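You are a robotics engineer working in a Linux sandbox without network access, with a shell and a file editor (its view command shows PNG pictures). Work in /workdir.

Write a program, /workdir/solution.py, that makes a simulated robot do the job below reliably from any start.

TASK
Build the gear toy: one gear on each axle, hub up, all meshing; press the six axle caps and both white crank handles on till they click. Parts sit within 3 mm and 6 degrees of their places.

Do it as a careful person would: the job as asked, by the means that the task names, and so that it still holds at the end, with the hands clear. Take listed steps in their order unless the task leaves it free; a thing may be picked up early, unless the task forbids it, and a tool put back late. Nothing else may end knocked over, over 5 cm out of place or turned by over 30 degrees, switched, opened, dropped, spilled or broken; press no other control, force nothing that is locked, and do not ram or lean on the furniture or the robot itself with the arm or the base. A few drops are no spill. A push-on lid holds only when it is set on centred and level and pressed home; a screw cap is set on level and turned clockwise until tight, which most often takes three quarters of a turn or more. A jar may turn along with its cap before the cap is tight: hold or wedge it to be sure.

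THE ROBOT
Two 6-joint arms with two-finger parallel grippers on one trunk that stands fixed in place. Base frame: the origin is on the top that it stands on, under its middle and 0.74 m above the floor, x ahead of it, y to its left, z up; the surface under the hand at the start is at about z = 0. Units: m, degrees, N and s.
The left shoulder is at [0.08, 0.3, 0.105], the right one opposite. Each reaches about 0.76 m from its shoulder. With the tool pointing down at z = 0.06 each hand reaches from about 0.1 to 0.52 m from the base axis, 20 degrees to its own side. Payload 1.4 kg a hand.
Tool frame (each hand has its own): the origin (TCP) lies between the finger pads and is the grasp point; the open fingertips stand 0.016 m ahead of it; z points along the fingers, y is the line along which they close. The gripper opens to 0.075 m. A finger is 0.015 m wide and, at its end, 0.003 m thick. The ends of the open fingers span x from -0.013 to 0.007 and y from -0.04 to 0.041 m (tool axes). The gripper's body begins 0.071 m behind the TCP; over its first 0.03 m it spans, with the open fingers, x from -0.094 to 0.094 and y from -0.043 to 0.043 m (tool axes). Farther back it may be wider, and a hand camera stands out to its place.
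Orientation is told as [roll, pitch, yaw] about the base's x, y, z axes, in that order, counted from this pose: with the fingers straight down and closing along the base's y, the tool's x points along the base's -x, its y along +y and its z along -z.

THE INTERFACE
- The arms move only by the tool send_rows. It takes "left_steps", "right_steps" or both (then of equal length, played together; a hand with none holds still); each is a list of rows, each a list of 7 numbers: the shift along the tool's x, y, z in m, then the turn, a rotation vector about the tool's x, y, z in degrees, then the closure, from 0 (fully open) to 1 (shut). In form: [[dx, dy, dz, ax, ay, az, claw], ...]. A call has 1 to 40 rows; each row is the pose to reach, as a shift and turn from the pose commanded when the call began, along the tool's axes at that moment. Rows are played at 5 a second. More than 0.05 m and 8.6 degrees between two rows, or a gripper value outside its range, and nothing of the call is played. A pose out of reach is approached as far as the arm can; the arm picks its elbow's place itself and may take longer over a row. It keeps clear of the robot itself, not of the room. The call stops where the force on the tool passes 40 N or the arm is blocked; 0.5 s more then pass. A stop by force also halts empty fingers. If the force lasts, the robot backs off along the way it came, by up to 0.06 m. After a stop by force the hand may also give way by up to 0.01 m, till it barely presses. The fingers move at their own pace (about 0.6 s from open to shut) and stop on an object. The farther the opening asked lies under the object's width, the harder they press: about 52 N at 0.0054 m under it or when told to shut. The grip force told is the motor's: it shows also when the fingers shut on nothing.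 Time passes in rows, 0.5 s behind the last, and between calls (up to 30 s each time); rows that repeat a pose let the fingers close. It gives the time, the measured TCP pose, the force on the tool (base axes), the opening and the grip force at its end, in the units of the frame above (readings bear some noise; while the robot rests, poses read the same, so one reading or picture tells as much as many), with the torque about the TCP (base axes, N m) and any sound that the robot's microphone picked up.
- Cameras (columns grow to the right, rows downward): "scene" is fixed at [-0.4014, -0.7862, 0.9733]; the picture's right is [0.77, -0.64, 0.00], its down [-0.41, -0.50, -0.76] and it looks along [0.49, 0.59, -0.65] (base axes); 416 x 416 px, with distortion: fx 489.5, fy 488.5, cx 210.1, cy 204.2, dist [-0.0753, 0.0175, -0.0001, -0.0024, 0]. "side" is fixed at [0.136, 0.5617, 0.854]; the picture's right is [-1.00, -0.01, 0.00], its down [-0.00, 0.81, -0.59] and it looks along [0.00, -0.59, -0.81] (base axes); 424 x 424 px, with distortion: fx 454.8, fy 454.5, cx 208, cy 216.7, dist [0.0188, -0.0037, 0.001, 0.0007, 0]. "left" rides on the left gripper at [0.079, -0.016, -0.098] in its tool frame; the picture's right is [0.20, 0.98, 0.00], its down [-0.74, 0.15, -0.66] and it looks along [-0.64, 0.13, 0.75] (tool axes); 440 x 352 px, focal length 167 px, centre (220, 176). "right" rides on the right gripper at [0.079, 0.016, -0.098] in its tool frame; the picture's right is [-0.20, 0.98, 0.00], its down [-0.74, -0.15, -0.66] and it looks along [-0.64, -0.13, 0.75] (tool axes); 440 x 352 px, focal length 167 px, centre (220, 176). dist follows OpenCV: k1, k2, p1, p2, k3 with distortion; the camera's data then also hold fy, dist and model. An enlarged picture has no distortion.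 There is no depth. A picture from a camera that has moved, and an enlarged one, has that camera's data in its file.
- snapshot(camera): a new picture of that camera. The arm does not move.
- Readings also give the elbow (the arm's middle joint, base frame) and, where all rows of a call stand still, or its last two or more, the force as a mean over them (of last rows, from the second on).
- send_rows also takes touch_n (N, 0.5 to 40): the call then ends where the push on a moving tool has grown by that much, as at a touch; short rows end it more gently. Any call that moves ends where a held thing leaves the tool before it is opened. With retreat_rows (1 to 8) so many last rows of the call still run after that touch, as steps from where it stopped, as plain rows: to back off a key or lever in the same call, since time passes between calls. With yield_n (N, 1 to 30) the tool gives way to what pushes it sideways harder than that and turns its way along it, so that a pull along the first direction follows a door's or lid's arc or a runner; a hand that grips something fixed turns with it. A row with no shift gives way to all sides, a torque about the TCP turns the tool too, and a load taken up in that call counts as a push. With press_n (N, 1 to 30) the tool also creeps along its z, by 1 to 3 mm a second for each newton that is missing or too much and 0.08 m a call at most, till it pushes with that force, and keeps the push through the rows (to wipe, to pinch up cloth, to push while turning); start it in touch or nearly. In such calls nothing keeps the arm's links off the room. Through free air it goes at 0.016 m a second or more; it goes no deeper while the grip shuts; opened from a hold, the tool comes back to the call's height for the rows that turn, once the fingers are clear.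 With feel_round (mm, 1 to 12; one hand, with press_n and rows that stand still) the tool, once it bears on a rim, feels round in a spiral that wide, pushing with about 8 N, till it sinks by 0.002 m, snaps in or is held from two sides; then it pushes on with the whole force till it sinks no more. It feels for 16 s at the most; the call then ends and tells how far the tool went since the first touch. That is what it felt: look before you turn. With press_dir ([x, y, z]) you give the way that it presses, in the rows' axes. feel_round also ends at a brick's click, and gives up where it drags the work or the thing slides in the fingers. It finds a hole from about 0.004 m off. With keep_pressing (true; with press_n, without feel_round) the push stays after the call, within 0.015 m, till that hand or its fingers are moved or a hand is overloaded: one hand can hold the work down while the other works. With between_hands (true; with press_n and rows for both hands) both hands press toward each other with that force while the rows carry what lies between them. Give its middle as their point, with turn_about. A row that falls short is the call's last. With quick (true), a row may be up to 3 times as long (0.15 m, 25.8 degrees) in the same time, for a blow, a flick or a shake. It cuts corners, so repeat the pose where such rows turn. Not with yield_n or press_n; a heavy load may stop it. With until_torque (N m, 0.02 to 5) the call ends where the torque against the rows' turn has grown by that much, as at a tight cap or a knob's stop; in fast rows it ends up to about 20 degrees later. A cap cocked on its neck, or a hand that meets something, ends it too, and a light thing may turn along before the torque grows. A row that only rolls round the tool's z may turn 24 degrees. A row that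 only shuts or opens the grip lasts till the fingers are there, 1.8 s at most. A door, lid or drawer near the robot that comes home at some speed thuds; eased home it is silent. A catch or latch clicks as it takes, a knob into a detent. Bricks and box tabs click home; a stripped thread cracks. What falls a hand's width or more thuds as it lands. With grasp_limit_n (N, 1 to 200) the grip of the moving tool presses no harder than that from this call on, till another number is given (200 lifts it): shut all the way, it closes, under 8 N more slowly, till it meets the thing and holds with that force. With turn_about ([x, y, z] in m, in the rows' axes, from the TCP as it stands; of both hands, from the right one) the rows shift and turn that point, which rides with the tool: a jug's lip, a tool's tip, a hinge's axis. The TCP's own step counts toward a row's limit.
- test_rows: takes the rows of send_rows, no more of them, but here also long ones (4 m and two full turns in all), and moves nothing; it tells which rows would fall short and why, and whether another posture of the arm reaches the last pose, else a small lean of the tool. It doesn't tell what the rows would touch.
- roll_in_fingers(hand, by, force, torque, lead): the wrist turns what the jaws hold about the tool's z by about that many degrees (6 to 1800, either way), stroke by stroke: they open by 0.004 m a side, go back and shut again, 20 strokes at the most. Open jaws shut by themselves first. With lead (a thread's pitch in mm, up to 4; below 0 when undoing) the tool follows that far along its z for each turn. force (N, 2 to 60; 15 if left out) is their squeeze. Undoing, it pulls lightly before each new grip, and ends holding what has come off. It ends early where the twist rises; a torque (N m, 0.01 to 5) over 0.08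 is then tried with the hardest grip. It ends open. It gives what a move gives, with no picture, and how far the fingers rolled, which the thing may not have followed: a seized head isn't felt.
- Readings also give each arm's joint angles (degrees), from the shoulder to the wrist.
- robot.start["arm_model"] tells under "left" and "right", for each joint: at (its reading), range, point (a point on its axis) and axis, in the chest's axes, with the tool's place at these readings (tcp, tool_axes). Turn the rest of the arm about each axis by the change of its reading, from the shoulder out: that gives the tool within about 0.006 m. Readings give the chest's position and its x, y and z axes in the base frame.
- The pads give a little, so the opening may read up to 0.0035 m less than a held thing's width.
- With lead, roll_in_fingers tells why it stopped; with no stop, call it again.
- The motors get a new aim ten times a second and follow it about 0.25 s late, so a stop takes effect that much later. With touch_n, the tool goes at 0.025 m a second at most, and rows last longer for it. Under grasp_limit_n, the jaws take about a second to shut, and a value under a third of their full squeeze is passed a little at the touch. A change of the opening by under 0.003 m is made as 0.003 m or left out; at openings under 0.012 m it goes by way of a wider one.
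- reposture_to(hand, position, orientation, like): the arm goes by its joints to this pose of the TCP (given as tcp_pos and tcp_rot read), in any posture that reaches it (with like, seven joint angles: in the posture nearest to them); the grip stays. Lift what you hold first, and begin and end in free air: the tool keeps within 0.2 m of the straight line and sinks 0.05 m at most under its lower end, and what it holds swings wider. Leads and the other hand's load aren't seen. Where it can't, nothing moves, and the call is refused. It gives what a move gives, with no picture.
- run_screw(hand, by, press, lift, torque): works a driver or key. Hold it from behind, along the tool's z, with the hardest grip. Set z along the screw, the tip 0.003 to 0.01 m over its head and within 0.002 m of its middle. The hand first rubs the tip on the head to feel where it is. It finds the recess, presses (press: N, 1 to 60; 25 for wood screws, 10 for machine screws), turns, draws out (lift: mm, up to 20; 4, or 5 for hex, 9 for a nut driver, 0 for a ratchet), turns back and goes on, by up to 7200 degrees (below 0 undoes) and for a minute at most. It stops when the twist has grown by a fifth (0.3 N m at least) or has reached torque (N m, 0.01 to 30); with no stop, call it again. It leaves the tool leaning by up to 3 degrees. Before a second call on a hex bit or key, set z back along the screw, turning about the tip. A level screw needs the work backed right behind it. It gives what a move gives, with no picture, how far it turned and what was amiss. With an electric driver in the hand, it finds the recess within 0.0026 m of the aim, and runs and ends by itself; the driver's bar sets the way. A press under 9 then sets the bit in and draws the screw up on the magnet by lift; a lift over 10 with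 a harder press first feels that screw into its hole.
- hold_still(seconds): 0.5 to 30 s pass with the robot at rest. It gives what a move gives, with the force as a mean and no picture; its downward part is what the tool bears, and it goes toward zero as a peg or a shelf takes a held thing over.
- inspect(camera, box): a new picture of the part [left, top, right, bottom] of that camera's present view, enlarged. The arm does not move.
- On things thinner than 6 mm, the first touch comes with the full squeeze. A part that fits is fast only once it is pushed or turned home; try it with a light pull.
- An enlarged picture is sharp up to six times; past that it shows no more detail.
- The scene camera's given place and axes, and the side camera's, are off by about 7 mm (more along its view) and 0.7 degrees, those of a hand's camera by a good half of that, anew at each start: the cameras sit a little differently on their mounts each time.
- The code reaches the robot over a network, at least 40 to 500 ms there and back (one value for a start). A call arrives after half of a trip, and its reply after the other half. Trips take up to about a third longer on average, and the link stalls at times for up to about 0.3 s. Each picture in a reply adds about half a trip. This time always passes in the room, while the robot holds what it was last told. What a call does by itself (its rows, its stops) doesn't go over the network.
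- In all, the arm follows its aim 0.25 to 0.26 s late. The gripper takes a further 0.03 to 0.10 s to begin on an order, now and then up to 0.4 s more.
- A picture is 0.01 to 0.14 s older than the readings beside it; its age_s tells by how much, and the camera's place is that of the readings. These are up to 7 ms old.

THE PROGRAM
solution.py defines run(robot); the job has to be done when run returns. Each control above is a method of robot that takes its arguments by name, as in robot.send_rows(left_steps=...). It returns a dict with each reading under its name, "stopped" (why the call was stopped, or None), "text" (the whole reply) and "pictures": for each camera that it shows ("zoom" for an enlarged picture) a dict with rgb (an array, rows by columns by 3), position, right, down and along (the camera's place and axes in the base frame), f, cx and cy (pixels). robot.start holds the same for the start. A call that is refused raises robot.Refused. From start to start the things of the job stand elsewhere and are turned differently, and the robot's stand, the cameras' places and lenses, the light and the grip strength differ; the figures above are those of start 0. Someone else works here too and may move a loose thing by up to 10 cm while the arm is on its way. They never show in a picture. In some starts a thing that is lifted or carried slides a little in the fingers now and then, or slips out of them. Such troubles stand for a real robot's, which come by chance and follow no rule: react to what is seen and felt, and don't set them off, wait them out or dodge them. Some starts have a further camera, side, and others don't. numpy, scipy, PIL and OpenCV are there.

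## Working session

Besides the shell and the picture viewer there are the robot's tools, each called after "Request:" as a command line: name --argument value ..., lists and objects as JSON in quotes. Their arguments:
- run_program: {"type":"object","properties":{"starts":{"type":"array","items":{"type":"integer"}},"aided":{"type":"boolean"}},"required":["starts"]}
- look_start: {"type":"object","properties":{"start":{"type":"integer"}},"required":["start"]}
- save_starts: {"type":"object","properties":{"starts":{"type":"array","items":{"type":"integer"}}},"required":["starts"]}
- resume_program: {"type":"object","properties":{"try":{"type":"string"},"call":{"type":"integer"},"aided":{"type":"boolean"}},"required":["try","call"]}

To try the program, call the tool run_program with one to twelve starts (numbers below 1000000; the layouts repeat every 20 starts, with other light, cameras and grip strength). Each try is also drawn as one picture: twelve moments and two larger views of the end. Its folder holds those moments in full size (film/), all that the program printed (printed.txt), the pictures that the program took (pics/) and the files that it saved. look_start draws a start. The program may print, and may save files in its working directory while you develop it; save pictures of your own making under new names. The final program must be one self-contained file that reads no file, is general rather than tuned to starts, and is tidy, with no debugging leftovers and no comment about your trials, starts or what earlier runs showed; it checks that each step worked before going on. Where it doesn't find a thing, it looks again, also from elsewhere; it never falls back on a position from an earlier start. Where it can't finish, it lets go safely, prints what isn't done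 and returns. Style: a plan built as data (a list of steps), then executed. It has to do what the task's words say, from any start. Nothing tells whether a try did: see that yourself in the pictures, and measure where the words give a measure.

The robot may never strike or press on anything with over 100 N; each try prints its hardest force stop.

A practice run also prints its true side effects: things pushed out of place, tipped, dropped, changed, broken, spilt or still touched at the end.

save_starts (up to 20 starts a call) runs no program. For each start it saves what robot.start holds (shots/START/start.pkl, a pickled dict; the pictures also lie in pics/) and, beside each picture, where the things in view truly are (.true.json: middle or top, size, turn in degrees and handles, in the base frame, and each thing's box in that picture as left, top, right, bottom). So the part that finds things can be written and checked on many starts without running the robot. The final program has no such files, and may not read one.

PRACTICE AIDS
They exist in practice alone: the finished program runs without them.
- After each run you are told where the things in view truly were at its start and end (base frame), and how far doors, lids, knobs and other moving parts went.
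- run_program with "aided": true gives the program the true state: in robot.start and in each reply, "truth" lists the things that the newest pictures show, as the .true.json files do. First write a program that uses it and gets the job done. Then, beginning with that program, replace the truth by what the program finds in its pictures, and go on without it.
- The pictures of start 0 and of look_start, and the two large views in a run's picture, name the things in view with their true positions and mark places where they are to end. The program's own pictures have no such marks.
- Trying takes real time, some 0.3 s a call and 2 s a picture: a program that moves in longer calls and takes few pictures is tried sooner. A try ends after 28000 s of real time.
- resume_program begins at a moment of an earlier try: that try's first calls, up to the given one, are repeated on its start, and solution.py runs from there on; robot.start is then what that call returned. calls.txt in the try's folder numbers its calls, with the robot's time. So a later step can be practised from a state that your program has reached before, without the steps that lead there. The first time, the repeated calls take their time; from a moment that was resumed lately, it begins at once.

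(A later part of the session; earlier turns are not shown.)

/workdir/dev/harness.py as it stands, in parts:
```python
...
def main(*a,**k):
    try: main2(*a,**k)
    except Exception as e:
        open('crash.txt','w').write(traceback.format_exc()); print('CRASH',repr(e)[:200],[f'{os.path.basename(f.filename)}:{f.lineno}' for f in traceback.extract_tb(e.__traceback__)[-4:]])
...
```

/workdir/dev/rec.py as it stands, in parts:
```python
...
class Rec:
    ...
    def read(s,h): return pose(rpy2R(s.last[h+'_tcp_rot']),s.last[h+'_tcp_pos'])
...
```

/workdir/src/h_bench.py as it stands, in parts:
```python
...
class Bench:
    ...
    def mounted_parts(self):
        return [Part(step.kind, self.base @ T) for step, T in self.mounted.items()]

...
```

```bash
cd /workdir; cat src/j_scout.py
```

```text
# ---------------------------------------------------------------- getting about and looking

LIFT = -np.eye(6)[1]  # the turn of the shoulder that raises the hand
# Where the hand goes to search the bench: degrees toward the other arm, reach, height and tilt.
LOOKOUTS = [(-12, 0.40, 0.19, 16), (35, 0.40, 0.17, 16), (62, 0.30, 0.14, 5), (72, 0.21, 0.13, 0),
            (25, 0.22, 0.135, 0), (-20, 0.24, 0.15, 3)]
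REST = (-15, 0.25, 0.16, 12)


def in_sight(distance):
    """The point of the tool's frame that lies so far in front of the camera, clear of the fingers."""
    return np.array([0.079 - 0.25 * distance, 0, 0.96 * distance - 0.098])


class Scout:
    """Moves the arms over the bench and keeps the picture of it up to date."""

    def __init__(self, bench):
        self.bench, self.arms = bench, bench.arms
        self.busy = None  # the arm that is not at rest

    # -- getting about

    @staticmethod
    def posture(arm, inward, reach, height, tilt):
        return arm.joints(arm.aimed(arm.around_shoulder(inward, reach, height), tilt * DEG))

    def park(self):
        if self.busy:
            self.travel(self.busy, self.posture(self.busy, *REST))
            self.busy = None

    def travel(self, arm, goal):
        """Goes to these joint angles, clear of everything but no higher than needed."""
        if self.busy is not arm:
            self.park()
        self.busy = arm
        points = gripper_model(round(arm.gap, 3))[0]
        points = np.vstack([points, arm.load.outline]) if arm.load else points
        solids = Solids(self.bench.obstacles() + [slab(pose(p=Z * 0.025), (4000, 4000, 0))])

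        def clear(stations):
            return all(solids.distances(apply(arm.place(q), points)).min() > 12 * MM
                       for a, b in zip(stations, stations[1:])
                       for q in np.linspace(a, b, 2 + int(np.abs((b - a) * [3, 3, 2, 1.5, 1.5, 0.7]).max() / 0.15)))

        for lift, via in itertools.product(np.arange(0, 45, 3) * DEG, range(3)):
            start, end = arm.goal + LIFT * lift, goal + LIFT * lift
            stations = [start, [start, np.r_[end[0], start[1:]], np.r_[start[0], end[1:]]][via], end]
            if clear(stations) and arm.allows(arm.through(*stations, goal)):
                if arm.adrift:
                    arm.move(start)
                    arm.anchor()
                arm.move(*stations, goal, pace=0.6 if arm.load else 0.9)
                return
        raise Trouble(f"the {arm.name} arm finds no free way")

    # -- calibration

    def viewpoints(self, arm, point, count):
        """Postures that look at a point and differ as much as they can, in a handy order."""
        choices = []
        for distance, tilt, spin, aside in itertools.product((0.2, 0.25), (0, 12, 25, 38), range(-70, 71, 35), (-0.05, 0.05)):
            T = arm.aimed(point + Y * aside, tilt * DEG, spin * DEG, in_sight(distance))
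            if T[2, 3] > 0.105 and arm.linkage.margin(arm.joints(T)) > 4 * DEG:
                choices.append(arm.joints(T))
        chosen = [min(choices, key=lambda q: np.abs(q - arm.q).max())]
        while len(chosen) < min(count, len(choices)):
            chosen.append(max(choices, key=lambda q: np.linalg.norm((q - chosen) * [3, 2, 2, 1, 1.5, 0.6], axis=1).min()))
        tour = [chosen.pop(0)]
        while chosen:
            tour.append(chosen.pop(np.abs(chosen - tour[-1]).max(1).argmin()))
        return tour

    def sightings_of_base(self, arm):
        """From several postures: the joint angles, and the tool's pose on the base as the camera sees it."""
        sightings = []
        self.locate_base(arm)
        for q in self.viewpoints(arm, self.bench.base[:3, 3], 7):
            arm.move(q)
            view = arm.look()
            found = self.find_base(view)
            if found.share > 0.45:
                views = [view, arm.look(found.position, 2)]
                self.bench.base = fit(self.bench.toy_shape(), found.pose, views, spread(20, 6), (4, 3, 2)).pose
                sightings.append((arm, arm.q, inverse(self.bench.base) @ arm.tool))
            note("  sighting", arm.name, found.share, found.position / MM, heading(found.pose[:3, 0]) / DEG, level=2)  #dev
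        return sightings

    def explain(self, sightings):
        """Sets the arms' errors and the base's pose that best explain the sightings. Tells how far off each remains."""
        flat = pose(rot(Z * heading(self.bench.base[:3, 0])), [*self.bench.base[:2, 3], BOARD_LEVEL])
        noise = np.array([0.6 * MM, 0.6 * MM, 0.35 * MM, 0.1 * DEG, 0.1 * DEG, 0.17 * DEG])

        def misses(x):
            for arm, errors in zip(self.arms, x[6:].reshape(2, -1)):
                arm.set_errors(errors * Arm.ERROR_SPREAD)
            self.bench.base = nudged(flat, x[:6] * [0.1, 0.1, 1.5 * MM, 0.4 * DEG, 0.4 * DEG, 1])
            return np.r_[x, np.ravel([difference(arm.place(q), self.bench.base @ T) / noise for arm, q, T in sightings])]

        unknowns = 6 + 2 * len(Arm.ERROR_SPREAD)
        solution = least_squares(misses, np.zeros(unknowns), loss="soft_l1", f_scale=2.5).x
        return np.sqrt((misses(solution)[unknowns:].reshape(-1, 6) ** 2).mean(1))

    def calibrate(self):
        """Measures where the cameras and hands truly are, with the toy's base as the target."""
        for arm in self.arms:
            arm.anchor()
            for tilt in (12, 25, 0):
                arm.move(self.posture(arm, *REST[:3], tilt))
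                if arm.find_mount():
                    break
        for _ in range(3):
            sightings = []
            for arm in self.arms:
                arm.set_errors(np.zeros(len(Arm.ERROR_SPREAD)))
                sightings += self.sightings_of_base(arm)
                self.park()
            misses = self.explain(sightings)
            note("calibration", misses, self.bench.base[:3, 3] / MM, self.bench.base[:3, 2] / DEG)  #dev
            good = [sighting for sighting, miss in zip(sightings, misses) if miss < 3]
            if min(sum(sighting[0] is arm for sighting in good) for arm in self.arms) >= 5 and len(good) > len(sightings) - 3:
                self.explain(good)
                return
        raise Trouble("the hands' cameras do not agree on where the toy's base is")

    # -- the toy

    def find_base(self, view):
        """The base's pose in a wide view, from its axles and the gears on them."""
        bench, shape = self.bench, self.bench.toy_shape()
        gears = [step for step in bench.mounted if step.kind.teeth]
        marks = [(point, range(len(gears), len(AXLES))) for point in brass_places(view) if len(gears) < len(AXLES) - 1]
        if gears:
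            plan = bench_plan(view, BOARD_LEVEL + DISC_TOP * MM)
            marks += [(point, [step.axle]) for step in gears for point in likely_places(step.kind, plan)]

        def best(guesses):
            fits = [fit(shape, guess, [view], spread(20, 6), (24, 16, 10, 6, 4, 3)) for guess in guesses]
            return max(fits, key=lambda found: found.support, default=Fit(np.eye(4)))

        found = best(base_guesses(marks) + ([] if bench.base is None else [bench.base]))
        return found if gears else best(found.pose @ axis_turns([0, np.pi]))

    def locate_base(self, arm):
        """Finds the base wherever it stands."""
        for x, y, distance in ((0.38, 0, 0.27), (0.36, 0.1, 0.27), (0.36, -0.08, 0.24), (0.45, 0, 0.25), (0.3, 0, 0.25)):
            self.travel(arm, arm.joints(arm.aimed(np.array([x, y * arm.side, BOARD_LEVEL]), 24 * DEG, 0, in_sight(distance))))
            view = arm.look()
            found = self.find_base(view)
            note("locate base", found.share, found.support, found.position / MM, heading(found.pose[:3, 0]) / DEG)  #dev
            if found.share > 0.45 and found.support > 60:
                views = [view, arm.look(found.position, 2)]
                self.bench.base = fit(self.bench.toy_shape(), found.pose, views, spread(20, 6), (4, 3, 2)).pose
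                return
        raise Trouble("the toy's base is not to be seen")

    def check_base(self, arm, point):
        """Refines the base's pose from close by, most of all around a point. Gives the closest view."""
        bench, shape = self.bench, self.bench.toy_shape()
        wide, close = arm.look((point + bench.base[:3, 3]) / 2, 1.6), arm.look_closely(point, 0.035)
        doubt = spread((4, 4, 2), (0.5, 0.5, 1))
        found = fit(shape, bench.base, [wide], doubt, (14, 9, 6, 4))
        note("  base", found.share, found.support, difference(found.pose, bench.base) / [MM, MM, MM, DEG, DEG, DEG], level=2)  #dev
        if found.share < 0.4:
            keep("base_lost", [wide], shape, found.pose)  #dev
            return None
        found = fit(shape, found.pose, [wide, close], doubt, (5, 3, 2), anchor=bench.base)
        keep("base", [wide, close], shape, found.pose)  #dev
        bench.base = found.pose
        return close

    def check_gear(self, arm, step):
        """Refines the turn of a gear on its axle."""
        bench, kind = self.bench, step.kind
        T = bench.base @ bench.mounted[step]
        view = arm.look_closely(kind.middle(T), 0.55 * kind.size)
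        others = [(other.kind.shape, bench.base @ place) for other, place in bench.mounted.items() if other != step]
        doubt = spread((0.4, 0.4, 0.4), (0.5, 0.5, 10))
        guesses = T @ axis_turns(np.arange(-2, 3) * 2 * np.pi / 5 / kind.teeth)
        found = max((fit(kind.shape, guess, [view], doubt, (9, 6, 4, 3), others) for guess in guesses), key=merit)
        note("  gear", kind.name, found.share, difference(found.pose, T) / [MM, MM, MM, DEG, DEG, DEG], level=2)  #dev
        keep("gear", [view], kind.shape, found.pose)  #dev
        if found.share > 0.4:
            T = with_pin_found(kind, found.pose, view, others) if kind.crank else found.pose
            yaw = heading((inverse(bench.base) @ T)[:3, 0])
            bench.mounted[step] = pose(rot(Z * yaw), bench.mounted[step][:3, 3])
        return found

    # -- loose parts

    def examine(self, arm, kind, point, error, without=None):
        """The pose of such a part near the point, from a close look; None if there is none."""
        others = self.bench.screens(point, without)
        view = arm.look_closely(point, 0.55 * kind.size + error)
        found = recognise(kind, view, point, error, others)
        if found.share < 0.3:
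            keep("none", [view], kind.shape, found.pose)  #dev
            return None
        middle = kind.middle(found.pose)
        if np.linalg.norm(middle - point) > 4 * MM or found.share < 0.55:
            view = arm.look_closely(middle, 0.6 * kind.size + 4 * MM)
            found = max(fit(kind.shape, found.pose, [view], spread(6, 15), (8, 5, 3), others),
                        recognise(kind, view, middle, 6 * MM, others), key=merit)
        keep("examine", [view], kind.shape, found.pose)  #dev
        note("  examine", kind.name, found.share, kind.middle(found.pose) / MM, found.axis, level=2)  #dev
        return found.pose if is_convincing(kind, found, view) else None

    def missing(self, kind):
        count = 1 if kind.teeth else len(AXLES) if kind is CAP else sum(gear.crank for gear in GEARS)
        return count - sum(part.kind is kind for part in self.bench.loose + self.bench.mounted_parts())

    def is_known(self, kind, point):
        return any(np.linalg.norm(part.middle - point) < (0.8 if part.kind is kind else 0.6) * max(part.kind.radius, 0.016)
                   for part in self.bench.loose + self.bench.mounted_parts())

    def look_around(self, arm, kinds):
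        """Adds the missing parts that the arm sees from where it is. Gives its views."""
        wide = arm.look()
        views = [arm.look(wide.eye + wide.rays(wide.size * [share, 0.25]), 2) for share in (0.25, 0.5, 0.75)]
        for view in views:
            plans = {height: bench_plan(view, MAT_TOP + height) for height in (3 * MM, 11 * MM)}
            for kind in kinds:
                for point in likely_places(kind, plans[11 * MM if kind.teeth else 3 * MM]) if self.missing(kind) else ():
                    point = self.bench.surface_point(view, point, (12 if kind.teeth else 7) * MM)
                    if not self.missing(kind) or self.is_known(kind, point):
                        continue
                    found = recognise(kind, view, point, (10 if kind is CAP else 20) * MM, tries=2)
                    if not self.is_known(kind, kind.middle(found.pose)) and is_convincing(kind, found, view, 0.3):
                        T = self.examine(arm, kind, kind.middle(found.pose), 8 * MM)
                        if T is not None and not self.is_known(kind, kind.middle(T)):
                            self.bench.loose.append(Part(kind, T))
                            note("found", kind.name, kind.middle(T) / MM, T[:3, 2])  #dev
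        return views

    def survey(self):
        """Finds the mat and all the parts."""
        views = []
        for arm, lookout in itertools.product(self.arms[::-1], LOOKOUTS):
            self.travel(arm, self.posture(arm, *lookout))
            views += self.look_around(arm, GEARS + [HANDLE, CAP])
        mat = find_mat(views)
        note("mat", mat.share, mat.position / MM, heading(mat.pose[:3, 0]) / DEG)  #dev
        self.bench.mat = pose(rot(Z * heading(mat.pose[:3, 0])), [*mat.position[:2], MAT_TOP])

    def parts_of(self, kind):
        """The loose parts of a kind; if none is known, it searches till it finds one."""
        def known():
            return [part for part in self.bench.loose if part.kind is kind]

        if not known() and self.busy:
            self.travel(self.busy, self.busy.goal + LIFT * 8 * DEG)
            self.look_around(self.busy, [kind])
        for arm, lookout in itertools.product(sorted(self.arms, key=lambda arm: arm is not self.busy), LOOKOUTS):
            if not known():
                self.travel(arm, self.posture(arm, *lookout))
                self.look_around(arm, [kind])
        if not known():
            raise Trouble(f"no {kind.name} is to be seen")
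        return known()

    def check_load(self, arm, doubt):
        """Measures how the part sits in the fingers."""
        kind, tool = arm.load.kind, arm.tool
        if not -4 * MM < arm.gap - kind.width < 2.5 * MM:
            raise Trouble(f"the {kind.name} is not in the fingers")
        T = tool @ arm.load.pose
        view = arm.look_closely(kind.middle(T), 0.55 * kind.size + 2 * MM).uncovered()
        fingers = [(Hulls(finger_pieces(arm.gap)), tool)]
        found = fit(kind.shape, T, [view], spread(*doubt, tool[:3, :3]), (14, 9, 6, 4, 3), fingers)
        if found.share < 0.5:
            turns = [rot(tool[:3, 1] * angle) @ T[:3, :3] for angle in np.arange(-40, 41, 5) * DEG]
            found = max(found, recognise(kind, view, kind.middle(T), 8 * MM, fingers, turns), key=merit)
        keep("load", [view], kind.shape, found.pose)  #dev
        note("  load", found.share, found.support, arm.gap / MM, difference(inverse(tool) @ found.pose, arm.load.pose) / [MM, MM, MM, DEG, DEG, DEG], level=2)  #dev
        if found.share < 0.35:
            raise Trouble(f"the {kind.name} does not show in the fingers")
        arm.load.pose = inverse(tool) @ found.pose
```

```bash
cd /workdir; cat src/k_build.py; cat dev/load.py dev/harness.py dev/vis.py solution.py; ls runs
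```

```text
# ---------------------------------------------------------------- handling the parts

HOVER = 4 * MM
PRESSES = (5, 10, 15, 20, 25, 29, 33)  # N


def gripped(kind, T):
    """A part's pose in the tool's frame once the fingers have centred it."""
    axis = unit(T[:3, 2] * [1, 0, 1])
    R = rot_between(T[:3, 2], axis) @ T[:3, :3] if kind.teeth else np.c_[np.cross(Y, axis), Y, axis]
    return pose(R, T[:3, 3] * [1, 0, 1])


def lowest_fingertip(tool, gap):
    return apply(tool, finger_rings(gap)[:, 0].reshape(-1, 3))[:, 2].min()


class Builder:
    """Carries out steps."""

    def __init__(self, scout):
        self.scout, self.bench = scout, scout.bench

    def carry_out(self, step):
        for _ in range(8):
            try:
                route = best_route(self.bench, self.scout.parts_of(step.kind), step)
                note("STEP", step, route.arm.name, "cost", route.cost, "from", route.part.middle / MM, route.part.pose[:3, 2], "hold", route.hold[:3, 2], "via", route.layover and route.layover.pose[:3, 2:].T.ravel() * [1, 1, 1, 1e3, 1e3, 1e3])  #dev
                self.take(route.arm, route.part, route.hold)
                if route.layover:
                    self.put_down(route.arm, [route.layover])
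                else:
                    self.mount(route.arm, step)
                    return True
            except Trouble as trouble:
                print(f"{step}: {trouble}")
                note("TROUBLE", trouble)  #dev
                self.recover()
        return False

    def recover(self):
        """Frees the hand that was at work."""
        arm = self.scout.busy
        if not arm:
            return
        if arm.load and arm.gap < 4 * MM:
            arm.load = None
        arm.goal = arm.q
        arm.move(arm.goal + LIFT * 6 * DEG, pace=0.3)
        arm.anchor()
        if arm.load:
            part = Part(arm.load.kind, arm.tool @ arm.load.pose)
            self.put_down(arm, [stop[0] for stop in layovers(self.bench, part)])

    # -- taking and leaving

    def take(self, arm, part, hold):
        kind, scout = part.kind, self.scout

        def aim(near=None):
            site = pick_site(self.bench, part)
            grasp = site.grasp(arm, hold, near)
            if not np.isfinite(grasp.cost):
                raise Trouble(f"the {kind.name} lies otherwise than it seemed")
            tool = shifted(grasp.tool, part.pose[:3, 3] - site.pose[:3, 3])
            up = unit(Z - tool[:3, 1] * tool[2, 1])
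            rise = part.outline[:, 2].max() - lowest_fingertip(tool, grasp.gap) + HOVER
            return tool, shifted(tool, up * rise / up[2]), grasp.gap

        tool, hover, gap = aim()
        arm.shunned.append(tool)
        arm.set_gap(gap)
        scout.travel(arm, arm.joints(hover) + LIFT * 4 * DEG)
        for attempt in range(4):
            T = scout.examine(arm, kind, part.middle, (12 if attempt == 0 else 4) * MM, part)
            if T is None:
                self.bench.loose.remove(part)
                arm.shunned.pop()
                raise Trouble(f"the {kind.name} is no longer where it was")
            part.pose = T
            tool, hover, gap = aim(arm.goal)
            miss = apply(inverse(hover) @ arm.tool, FINGERTIP) - FINGERTIP
            turn = np.linalg.norm(difference(hover, arm.tool)[3:])
            note(" take", miss / MM, turn / DEG, gap / MM, "sag", (pick_site(self.bench, part).pose[2, 3] - part.pose[2, 3]) / MM, level=2)  #dev
            if abs(gap - arm.gap) > 2.5 * MM:
                arm.set_gap(gap)
            if attempt and abs(miss[1]) < 1 * MM and np.linalg.norm(miss) < 3.5 * MM and turn < 3 * DEG:
                break
            if np.linalg.norm(miss) > 45 * MM or turn > 20 * DEG:
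                scout.travel(arm, arm.joints(hover) + LIFT * 4 * DEG)
            arm.settle(hover, tolerance=0.9 * MM, tries=3)
        arm.glide(tool)
        note(" down", arm.shortfall() / MM, (apply(arm.tool, FINGERTIP) - apply(tool, FINGERTIP)) / MM)  #dev
        if arm.shortfall() > 4 * MM:
            arm.glide(hover)
            raise Trouble(f"the fingers do not get down around the {kind.name}")
        arm.set_gap(*np.linspace(arm.gap, kind.width - 8 * MM, 5)[1:], 0)
        note(" grip", arm.gap / MM, arm.reply[f"{arm.name}_grasp_force"])  #dev
        if not -4 * MM < arm.gap - kind.width < 2.5 * MM:
            arm.set_gap(gap)
            arm.glide(hover)
            raise Trouble(f"the fingers did not close on the {kind.name}")
        self.bench.loose.remove(part)
        arm.load = Part(kind, gripped(kind, inverse(arm.tool) @ part.pose))
        arm.glide(shifted(tool, Z * 15 * MM), 3 * MM)
        scout.check_load(arm, ((1.5, 0.5, 1.5), (1, 4, 1)))
        arm.shunned.pop()

    def let_go(self, arm, gap):
        """Opens the fingers and draws them up off the part, which is given back as it then lies."""
        part = Part(arm.load.kind, arm.tool @ arm.load.pose)
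        arm.relax()
        arm.set_gap(*np.linspace(arm.gap, gap, 4)[1:])
        arm.load = None
        rise = part.outline[:, 2].max() - lowest_fingertip(arm.tool, gap) + 10 * MM
        arm.glide(shifted(arm.place(arm.goal), Z * rise), 3 * MM)
        return part

    def put_down(self, arm, sites):
        hold = inverse(arm.load.pose)
        grasp = min((site.grasp(arm, hold, spare=3 * MM) for site in sites), key=lambda g: g.cost, default=Grasp())
        if not np.isfinite(grasp.cost):
            raise Trouble(f"there is no place to put the {arm.load.kind.name} down")
        self.scout.travel(arm, arm.joints(shifted(grasp.tool, Z * 20 * MM)))
        arm.settle(shifted(grasp.tool, Z * 8 * MM), tolerance=1.5 * MM, tries=2)
        arm.glide(shifted(grasp.tool, -Z * 3 * MM), 1.5 * MM)
        note(" put", arm.shortfall() / MM)  #dev
        part = self.let_go(arm, grasp.gap)
        arm.move(arm.goal + LIFT * 3 * DEG)
        T = self.scout.examine(arm, part.kind, part.middle, 15 * MM)
        if T is not None:
            self.bench.loose.append(Part(part.kind, T))

    # -- mounting

    def go_over_seat(self, arm, step):
        grasp = seat_site(self.bench, step).grasp(arm, inverse(arm.load.pose), spare=1.5 * MM)
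        if not np.isfinite(grasp.cost):
            raise Trouble("the seat is out of reach with this hold")
        self.scout.travel(arm, arm.joints(shifted(grasp.tool, Z * (step.kind.travel + HOVER))) + LIFT * 2 * DEG)
        return grasp.gap

    def seated_tool(self, arm, step):
        """The tool pose, nearest to the present one, that has the held part on its seat."""
        seat, held = self.bench.seat(step), arm.tool @ arm.load.pose
        R = rot_between(held[:3, 2], seat[:3, 2]) @ held[:3, :3]
        if step.kind.teeth and self.bench.neighbours(step.axle):
            R = rot(seat[:3, 2] * wrapped(heading(seat[:3, 0]) - heading(R[:, 0]), 2 * np.pi / step.kind.teeth)) @ R
        return pose(R, seat[:3, 3]) @ inverse(arm.load.pose)

    def line_up(self, arm, step):
        """Brings the held part's hole right above its axle or pin."""
        kind, scout = step.kind, self.scout
        for attempt in range(5):
            scout.check_load(arm, ((1, 0.5, 1), (1, 2, 1)))
            if scout.check_base(arm, apply(self.bench.seat(step), Z * 0.7 * kind.travel)) is None:
                scout.locate_base(arm)
                self.go_over_seat(arm, step)
                continue
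            for gear in self.bench.neighbours(step.axle) if kind.teeth else [Step(TRAIN[step.axle], step.axle)] * (kind is HANDLE):
                scout.check_gear(arm, gear)
            hover = shifted(self.seated_tool(arm, step), self.bench.base[:3, 2] * (kind.travel + HOVER))
            mouth = arm.load.pose[:3, 3]
            miss, turn = apply(arm.tool, mouth) - apply(hover, mouth), difference(arm.tool, hover)[3:]
            note(" line up", miss / MM, turn / DEG)  #dev
            if attempt and np.linalg.norm(miss * [1, 1, 0.3]) < (0.6 + 0.15 * attempt) * MM and np.linalg.norm(turn) < 1.5 * DEG:
                return
            arm.settle(hover, mouth, 0.5 * MM)
        raise Trouble("the part does not come to rest above its seat")

    def mount(self, arm, step):
        kind = step.kind
        gap = self.go_over_seat(arm, step)
        for _ in range(3):
            self.line_up(arm, step)
            hover, seated = arm.place(arm.goal), self.seated_tool(arm, step)
            seated = shifted(hover, -Z * (hover[2, 3] - seated[2, 3]))
            if (self.slide_on if kind.teeth else self.press_on)(arm, seated):
                break
            arm.relax()
            arm.glide(shifted(hover, Z * 3 * MM))
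        else:
            raise Trouble(f"the {kind.name} does not go on")
        seat = inverse(self.bench.base) @ self.bench.seat(step)
        part = self.let_go(arm, gap)
        self.bench.mounted[step] = pose(rot(Z * heading((inverse(self.bench.base) @ part.pose)[:3, 0])), seat[:3, 3])
        if kind.teeth:
            self.scout.check_gear(arm, step)

    def slide_on(self, arm, seated):
        """Lowers a gear over its axle. Tells whether it went all the way."""
        for height, step in ((arm.load.kind.travel - 7 * MM, 1.2 * MM), (6 * MM, 2 * MM), (-1.5 * MM, 2 * MM)):
            arm.glide(shifted(seated, Z * height), step)
            note(" slide", height / MM, arm.shortfall() / MM, (apply(arm.tool, FINGERTIP) - apply(arm.place(arm.goal), FINGERTIP)) / MM, np.array(arm.reply[f"{arm.name}_wrist_force"]))  #dev
            if arm.shortfall() > 4 * MM:
                return False
        return True

    def press_on(self, arm, seated):
        """Sets a cap or a handle on its tip and presses ever harder. Tells whether it clicked."""
        mouth, clicks = arm.load.pose[:3, 3], arm.clicks
        arm.glide(shifted(seated, Z * (arm.load.kind.travel - 5 * MM)), 1.0 * MM)
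        for force in PRESSES:
            note(" press", force, (apply(arm.tool, mouth) - apply(seated, mouth)) / MM, difference(arm.tool, seated)[3:] / DEG, np.array(arm.reply[f"{arm.name}_wrist_force"]), arm.clicks - clicks, [l for l in arm.reply["text"].split("\n") if "sound" in l or "click" in l])  #dev
            if arm.clicks > clicks:
                return True
            arm.push(-Z * force, mouth)
        return arm.clicks > clicks


# ---------------------------------------------------------------- the plan

PLAN = ([Step(gear, axle) for axle, gear in enumerate(TRAIN)]
        + [Step(CAP, axle) for axle in range(len(AXLES))]
        + [Step(HANDLE, axle) for axle, gear in enumerate(TRAIN) if gear.crank])
import glob
LEVEL=[1]; LOG=[]
def note(*a,level=1):
    s=' '.join(np.array2string(x,precision=2,suppress_small=True,max_line_width=200) if isinstance(x,np.ndarray) else '%.2f'%x if isinstance(x,(float,np.floating)) else str(x) for x in a)
    LOG.append(s)
    if NOTEFILE: open(NOTEFILE[0],'a').write(NOTEFILE[1]()+' '+s+'\n')
    elif level<=LEVEL[0]: print(s)
NOTEFILE=[]
def keep(*a,**k): pass
for _f in sorted(glob.glob('/workdir/src/*.py')):
    exec(compile(open(_f).read(),_f,'exec'))
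import pickle, json, os, sys, time
np.set_printoptions(precision=4,suppress=True,linewidth=170)
def start_of(s): return pickle.load(open(f'/workdir/shots/{s}/start.pkl','rb'))
"""dev harness: notes, checkpoints, kept fits"""
import load
from load import *
import traceback
class Spy:
    def __init__(s,robot): s.r=robot; s.start=robot.start; s.Refused=robot.Refused; s.truth=robot.start.get('truth'); s.n=0; s.t=robot.start['time']
    def __getattr__(s,n):
        def f(**k):
            s.n+=1; r=getattr(s.r,n)(**k)
            if r.get('truth'): s.truth=r['truth']
            s.t=r.get('time',s.t)
            return r
        return f
KINDS=GEARS+[CAP,HANDLE]
class P(pickle.Pickler):
    def persistent_id(s,o):
        if isinstance(o,Spy): return 'robot'
        if isinstance(o,Kind): return str(KINDS.index(o))
class U(pickle.Unpickler):
    def persistent_load(s,k): return s.robot if k=='robot' else KINDS[int(k)]
def restore(path,robot=None):
    u=U(open(path,'rb')); u.robot=robot; return u.load()
def setup(robot):
    spy=Spy(robot); load.NOTEFILE[:]=['notes.txt',lambda:'%4d %5.0f'%(spy.n,spy.t)]
    os.makedirs('kept',exist_ok=True); os.makedirs('ck',exist_ok=True); cnt=[0]
    def keep(tag,views,shape,T):
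        cnt[0]+=1; k=[i for i,x in enumerate(KINDS) if x.shape is shape]
        d=dict(views=[dict(png=cv2.imencode('.png',v.rgb,[cv2.IMWRITE_PNG_COMPRESSION,1])[1],f=v.f,cx=v.centre[0]+.5,cy=v.centre[1]+.5,camera=v.camera,covered=cv2.imencode('.png',v.covered)[1]) for v in views],kind=k[0] if k else None,shape=None if k else shape,T=T,truth=spy.truth,
               arms=[(a.tool,a.gap,a.load and a.load.pose) for a in spy.arms])
        pickle.dump(d,open('kept/%04d_%s.pkl'%(spy.n,tag),'wb'))
    load.keep=keep
    return spy
def main(*a,**k):
    try: main2(*a,**k)
    except Exception as e:
        open('crash.txt','w').write(traceback.format_exc()); print('CRASH',repr(e)[:200],[f'{os.path.basename(f.filename)}:{f.lineno}' for f in traceback.extract_tb(e.__traceback__)[-4:]])
def main2(robot,plan=PLAN,resume=None):
    spy=setup(robot); t0=time.process_time()
    def checkpoint(name): P(open('ck/%04d_%s.pkl'%(spy.n,name),'wb')).dump(scout)
    if resume:
        scout=restore(resume,spy); spy.n=int(os.path.basename(resume)[:4]); spy.arms=scout.arms
    else:
        scout=Scout(Bench([Arm(spy,h) for h in HANDS])); spy.arms=scout.arms
        scout.calibrate(); checkpoint('calibrated'); scout.survey()
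    b=Builder(scout); res=[]
    for i,step in enumerate(plan):
        if step in scout.bench.mounted: continue
        checkpoint('step%d'%PLAN.index(step))
        ok=b.carry_out(step); res.append(int(ok))
        if not ok and step.kind.teeth: break
    checkpoint('end'); scout.park(); print('result',res,'cpu %.0f'%(time.process_time()-t0))
from load import *
from basic import rpy2R
def cam_of(p): 
    R=np.array([p['right'],p['down'],p['along']]).T; u,_,vt=np.linalg.svd(R); return pose(u@vt,p['position'])
def draw(view,items,scale=2,others=()):
    im=cv2.resize(view.rgb,None,fx=scale,fy=scale,interpolation=cv2.INTER_CUBIC).copy()
    for sh,T in items:
        t=trace(sh,T,view,[o for o in others if o[0] is not sh])
        for p,w in zip(t.pixels,t.weights):
            q=np.round((p+0.5)*scale-0.5).astype(int); im[q[1]:q[1]+2,q[0]:q[0]+2]=(0,255,255)
    return im
def sheet(ims,name,cols=3,labels=None,width=None):
    ims=[i.copy() for i in ims]
    if width: ims=[cv2.resize(i,(width,int(width*i.shape[0]/i.shape[1])),interpolation=cv2.INTER_AREA if width<i.shape[1] else cv2.INTER_CUBIC) for i in ims]
    if labels:
        for i,l in zip(ims,labels): cv2.putText(i,str(l),(4,16),0,0.55,(0,0,0),3); cv2.putText(i,str(l),(4,16),0,0.55,(255,255,0),1)
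    h=max(i.shape[0] for i in ims); w=max(i.shape[1] for i in ims); rows=-(-len(ims)//cols)
    W=np.zeros((rows*h,cols*w,3),'u1')
    for k,i in enumerate(ims): W[k//cols*h:k//cols*h+i.shape[0],k%cols*w:k%cols*w+i.shape[1]]=i
    cv2.imwrite('/workdir/view/'+name+'.png',W[...,::-1])
def groups(run,tag):
    """pictures taken at one posture"""
    log=pickle.load(open(f'/workdir/runs/{run}/log.pkl','rb')); out=[]; last=None
    for n,k,r,x in log:
        if n in('inspect','snapshot') and x['tag']==tag:
            p=list(r['pictures'].values())[0]
            if last!=x['state']['time']: out.append(dict(hand=k['camera'],views=[],state=x['state'],truth=r.get('truth'),start=log[0][2],run=run)); last=x['state']['time']
            out[-1]['views'].append(View(p,cam_of(p)))
    return out
def true_pose(t): return pose(rot(Z*t['yaw']*DEG),t['centre'])
import sys; sys.path.insert(0,'/workdir/dev')
from harness import *
def run(robot): main(robot,PLAN[:2])
002_start4
003_start0
004_start0
004_start1
004_start7
004_start9
005_start0
005_start15
005_start3
006_start0
006_start12
006_start14
006_start15
006_start18
006_start2
006_start4
006_start5
007_start1
007_start6
008_start6
009_start6
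009_start7
010_start7
```

```bash
cd /workdir; python - <<'E'
import re
p='src/j_scout.py'; s=open(p).read()
s=s.replace("""        return any(np.linalg.norm(part.middle - point) < (0.8 if part.kind is kind else 0.6) * max(part.kind.radius, 0.016)
                   for part in self.bench.loose + self.bench.mounted_parts())""","""        return any(np.linalg.norm((part.middle - point) * [1, 1, 0.3]) < (1 if part.kind is kind else 0.6) * max(part.kind.radius, 0.016)
                   for part in self.bench.loose + self.bench.mounted_parts())""")
open(p,'w').write(s)
E
cat > solution.py <<'E'
import sys; sys.path.insert(0,'/workdir/dev')
from harness import *
def run(robot): main(robot,PLAN)
E
```

```text
(no output)
```

Request:
run_program --starts '[7,6,10,3]' --aided true

```text
start 7: the program ran to its end; ended at 1309 s after 1211 calls; force stops 2, the hardest at 43 N; side effects: gt orange is still touched; gt cap5 is still touched; picture: runs/011_start7/film.png
truly, at the start (base frame, m): gear toy base middle [0.34, 0.01, 0.037], turned -90.0 degrees; toy gear middle [0.396, -0.288, 0.022], turned 119.0 degrees; toy gear middle [0.275, 0.22, 0.022], turned -40.0 degrees; toy gear middle [0.467, -0.192, 0.022], turned 179.0 degrees; toy gear middle [0.395, 0.367, 0.022], turned -79.0 degrees; toy gear middle [0.283, -0.314, 0.022], turned 7.0 degrees; toy gear middle [0.398, 0.244, 0.022], turned -146.0 degrees; axle cap middle [0.125, 0.066, 0.007], turned 17.0 degrees; axle cap middle [0.196, 0.27, 0.016], turned 72.0 degrees; axle cap middle [0.183, 0.015, 0.016], turned -57.0 degrees; axle cap middle [0.089, -0.049, 0.007], turned 38.0 degrees; axle cap middle [0.221, 0.054, 0.016], turned 95.0 degrees; axle cap middle [0.151, -0.123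, 0.007], turned 23.0 degrees; crank handle middle [0.532, 0.203, 0.007], turned 5.0 degrees; crank handle middle [0.497, 0.055, 0.007], turned -14.0 degrees; blue t-shirt middle [0.314, -0.533, 0.032], its own corners (two of the hem, then the upper outer ends) [[0.309, -0.454, 0.001], [0.319, -0.526, 0.001], [0.216, -0.583, 0.001], [0.391, -0.478, 0.001]], the middle of its top edge [0.292, -0.617, 0.005], 20% lying open
truly, at the end (base frame, m): gear toy base middle [0.238, 0.091, 0.105], turned -59.0 degrees; toy gear middle [0.195, 0.184, 0.063], turned -132.0 degrees; toy gear middle [0.196, 0.135, 0.082], turned 44.0 degrees; toy gear middle [0.227, 0.116, 0.1], turned -164.0 degrees; toy gear middle [0.233, 0.064, 0.122], turned -135.0 degrees; toy gear middle [0.274, 0.04, 0.145], turned 6.0 degrees; toy gear middle [0.276, -0.005, 0.162], turned -160.0 degrees; axle cap middle [0.129, 0.062, 0.007], turned 16.0 degrees; axle cap middle [0.182, 0.341, 0.016], turned 56.0 degrees; axle cap middle [0.27, 0.002, 0.181], turned 25.0 degrees; axle cap middle [0.089, -0.049, 0.007], turned 38.0 degrees; axle cap middle [0.232, 0.047, 0.016], turned 97.0 degrees; axle cap middle [0.268, 0.047, 0.163], turned 96.0 degrees; crank handle middle [0.532, 0.203, 0.007], turned 5.0 degrees; crank handle middle [0.497, 0.055, 0.007], turned -14.0 degrees; kit board middle [0.32, 0.01, 0.005], turned -90.0 degrees
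red gear at axle 6: the red gear is no longer where it was
axle cap at axle 1: the part does not come to rest above its seat
axle cap at axle 1: the axle cap is no longer where it was
axle cap at axle 1: the axle cap is no longer where it was
axle cap at axle 1: the part does not come to rest above its seat
axle cap at axle 1: the left arm was stopped
axle cap at axle 1: the left arm was stopped
axle cap at axle 1: the part does not come to rest above its seat
axle cap at axle 1: the part does not come to rest above its seat
axle cap at axle 2: the toy's base is not to be seen
axle cap at axle 2: the toy's base is not to be seen
axle cap at axle 2: the toy's base is not to be seen
CRASH Trouble('there is no place to put the axle cap down') ['harness.py:49', 'k_build.py:40', 'k_build.py:55', 'k_build.py:125']

start 6: the program ran to its end; ended at 1075 s after 779 calls; force stops 0; side effects: none; picture: runs/011_start6/film.png
truly, at the start (base frame, m): gear toy base middle [0.39, 0.01, 0.037], turned -90.0 degrees; toy gear middle [0.469, -0.282, 0.022], turned -127.0 degrees; toy gear middle [0.524, 0.147, 0.022], turned 98.0 degrees; toy gear middle [0.515, -0.166, 0.022], turned -120.0 degrees; toy gear middle [0.425, 0.339, 0.022], turned 86.0 degrees; toy gear middle [0.282, -0.295, 0.022], turned -162.0 degrees; toy gear middle [0.33, 0.324, 0.022], turned -82.0 degrees; axle cap middle [0.217, 0.117, 0.016], turned 10.0 degrees; axle cap middle [0.217, 0.244, 0.016], turned 156.0 degrees; axle cap middle [0.222, -0.156, 0.016], turned 70.0 degrees; axle cap middle [0.159, -0.003, 0.007], turned -102.0 degrees; axle cap middle [0.203, 0.032, 0.007], turned -120.0 degrees; axle cap middle [0.157, -0.12, 0.007], turned 101.0 degrees; crank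 handle middle [0.566, -0.063, 0.007], turned 154.0 degrees; crank handle middle [0.508, 0.045, 0.016], turned 70.0 degrees; blue t-shirt middle [0.364, -0.533, 0.032], its own corners (two of the hem, then the upper outer ends) [[0.359, -0.454, 0.001], [0.369, -0.526, 0.001], [0.266, -0.583, 0.001], [0.441, -0.478, 0.001]], the middle of its top edge [0.342, -0.617, 0.005], 20% lying open
truly, at the end (base frame, m): gear toy base middle [0.39, 0.01, 0.037], turned -90.0 degrees; toy gear middle [0.469, -0.282, 0.022], turned -127.0 degrees; toy gear middle [0.524, 0.147, 0.022], turned 98.0 degrees; toy gear middle [0.515, -0.166, 0.022], turned -120.0 degrees; toy gear middle [0.425, 0.339, 0.022], turned 86.0 degrees; toy gear middle [0.282, -0.295, 0.022], turned -162.0 degrees; toy gear middle [0.348, 0.255, 0.022], turned 107.0 degrees; axle cap middle [0.217, 0.117, 0.016], turned 10.0 degrees; axle cap middle [0.217, 0.244, 0.016], turned 156.0 degrees; axle cap middle [0.222, -0.156, 0.016], turned 70.0 degrees; axle cap middle [0.159, -0.003, 0.007], turned -102.0 degrees; axle cap middle [0.203, 0.032, 0.007], turned -120.0 degrees; axle cap middle [0.157, -0.12, 0.007], turned 101.0 degrees; crank handle middle [0.566, -0.063, 0.007], turned 154.0 degrees; crank handle middle [0.506, 0.046, 0.016], turned 154.0 degrees; folded red t-shirt middle [0.33, 0.535, 0.031], turned -89.0 degrees
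purple gear at axle 1: the purple gear does not go on
purple gear at axle 1: the part does not come to rest above its seat
purple gear at axle 1: the part does not come to rest above its seat
purple gear at axle 1: the part does not come to rest above its seat
purple gear at axle 1: the part does not come to rest above its seat
purple gear at axle 1: the part does not come to rest above its seat
purple gear at axle 1: the part does not come to rest above its seat
purple gear at axle 1: the part does not come to rest above its seat
result [0] cpu 42

start 10: the program ran to its end; ended at 208 s after 171 calls; force stops 0; side effects: none; picture: runs/011_start10/film.png
truly, at the start (base frame, m): gear toy base middle [0.342, -0.031, 0.037], turned -90.0 degrees; toy gear middle [0.397, -0.266, 0.022], turned -90.0 degrees; toy gear middle [0.451, 0.107, 0.022], turned 161.0 degrees; toy gear middle [0.277, -0.251, 0.022], turned 10.0 degrees; toy gear middle [0.453, 0.274, 0.022], turned 61.0 degrees; toy gear middle [0.276, -0.328, 0.022], turned 119.0 degrees; toy gear middle [0.314, 0.202, 0.022], turned 64.0 degrees; axle cap middle [0.153, 0.092, 0.007], turned -127.0 degrees; axle cap middle [0.231, 0.261, 0.016], turned 79.0 degrees; axle cap middle [0.193, -0.069, 0.016], turned 69.0 degrees; axle cap middle [0.132, -0.111, 0.007], turned 13.0 degrees; axle cap middle [0.233, -0.07, 0.016], turned 82.0 degrees; axle cap middle [0.216, -0.212, 0.016], turned -19.0 degrees; crank handle middle [0.459, 0.179, 0.016], turned 43.0 degrees; crank handle middle [0.493, -0.1, 0.007], turned 17.0 degrees; folded red t-shirt middle [0.28, 0.485, 0.031], turned -89.0 degrees
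truly, at the end (base frame, m): gear toy base middle [0.342, -0.031, 0.037], turned -90.0 degrees; toy gear middle [0.397, -0.266, 0.022], turned -90.0 degrees; toy gear middle [0.451, 0.107, 0.022], turned 161.0 degrees; toy gear middle [0.277, -0.251, 0.022], turned 10.0 degrees; toy gear middle [0.453, 0.274, 0.022], turned 61.0 degrees; toy gear middle [0.276, -0.328, 0.022], turned 119.0 degrees; toy gear middle [0.314, 0.202, 0.022], turned 64.0 degrees; axle cap middle [0.153, 0.092, 0.007], turned -127.0 degrees; axle cap middle [0.231, 0.261, 0.016], turned 79.0 degrees; axle cap middle [0.193, -0.069, 0.016], turned 69.0 degrees; axle cap middle [0.132, -0.111, 0.007], turned 13.0 degrees; axle cap middle [0.233, -0.07, 0.016], turned 82.0 degrees; axle cap middle [0.216, -0.212, 0.016], turned -19.0 degrees; crank handle middle [0.459, 0.179, 0.016], turned 43.0 degrees; crank handle middle [0.493, -0.1, 0.007], turned 17.0 degrees; folded red t-shirt middle [0.28, 0.485, 0.031], turned -89.0 degrees
CRASH Trouble("the hands' cameras do not agree on where the toy's base is") ['harness.py:34', 'harness.py:44', 'j_scout.py:127']

start 3: the program ran to its end; ended at 859 s after 806 calls; force stops 1, the hardest at 42 N; side effects: gt cap2 is still touched; picture: runs/011_start3/film.png
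truly, at the start (base frame, m): gear toy base middle [0.39, -0.09, 0.037], turned -90.0 degrees; toy gear middle [0.506, -0.362, 0.022], turned 36.0 degrees; toy gear middle [0.368, 0.131, 0.022], turned -35.0 degrees; toy gear middle [0.325, -0.31, 0.022], turned 10.0 degrees; toy gear middle [0.48, 0.185, 0.022], turned 29.0 degrees; toy gear middle [0.353, -0.432, 0.022], turned 168.0 degrees; toy gear middle [0.344, 0.256, 0.022], turned -39.0 degrees; axle cap middle [0.271, 0.265, 0.016], turned 103.0 degrees; axle cap middle [0.204, 0.103, 0.011], turned -51.0 degrees; axle cap middle [0.218, -0.196, 0.016], turned -12.0 degrees; axle cap middle [0.219, -0.132, 0.016], turned 162.0 degrees; axle cap middle [0.237, -0.071, 0.016], turned -1.0 degrees; axle cap middle [0.284, -0.079, 0.016], turned 72.0 degrees; crank handle middle [0.49, -0.037, 0.016], turned 1.0 degrees; crank handle middle [0.522, -0.016, 0.015], turned -90.0 degrees; folded red t-shirt middle [0.33, 0.435, 0.031], turned -89.0 degrees
truly, at the end (base frame, m): gear toy base middle [0.287, 0.049, 0.043], turned -139.0 degrees; toy gear middle [0.377, 0.113, 0.051], turned 17.0 degrees; toy gear middle [0.326, 0.101, 0.048], turned -64.0 degrees; toy gear middle [0.308, 0.064, 0.05], turned -11.0 degrees; toy gear middle [0.255, 0.046, 0.048], turned -82.0 degrees; toy gear middle [0.234, -0.002, 0.05], turned 143.0 degrees; toy gear middle [0.188, -0.015, 0.048], turned -115.0 degrees; axle cap middle [0.271, 0.265, 0.016], turned 103.0 degrees; axle cap middle [0.204, 0.103, 0.011], turned -50.0 degrees; axle cap middle [0.186, -0.013, 0.069], turned -12.0 degrees; axle cap middle [0.219, -0.132, 0.016], turned 162.0 degrees; axle cap middle [0.237, -0.071, 0.016], turned -1.0 degrees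; axle cap middle [0.284, -0.079, 0.016], turned 72.0 degrees; crank handle middle [0.49, -0.037, 0.016], turned 1.0 degrees; crank handle middle [0.522, -0.016, 0.015], turned -90.0 degrees; folded red t-shirt middle [0.33, 0.435, 0.031], turned -89.0 degrees
blue gear at axle 4: the blue gear does not go on
axle cap at axle 1: the part does not come to rest above its seat
CRASH Trouble('the right arm was stopped') ['k_build.py:55', 'k_build.py:127', 'f_arm.py:174', 'f_arm.py:136']
```

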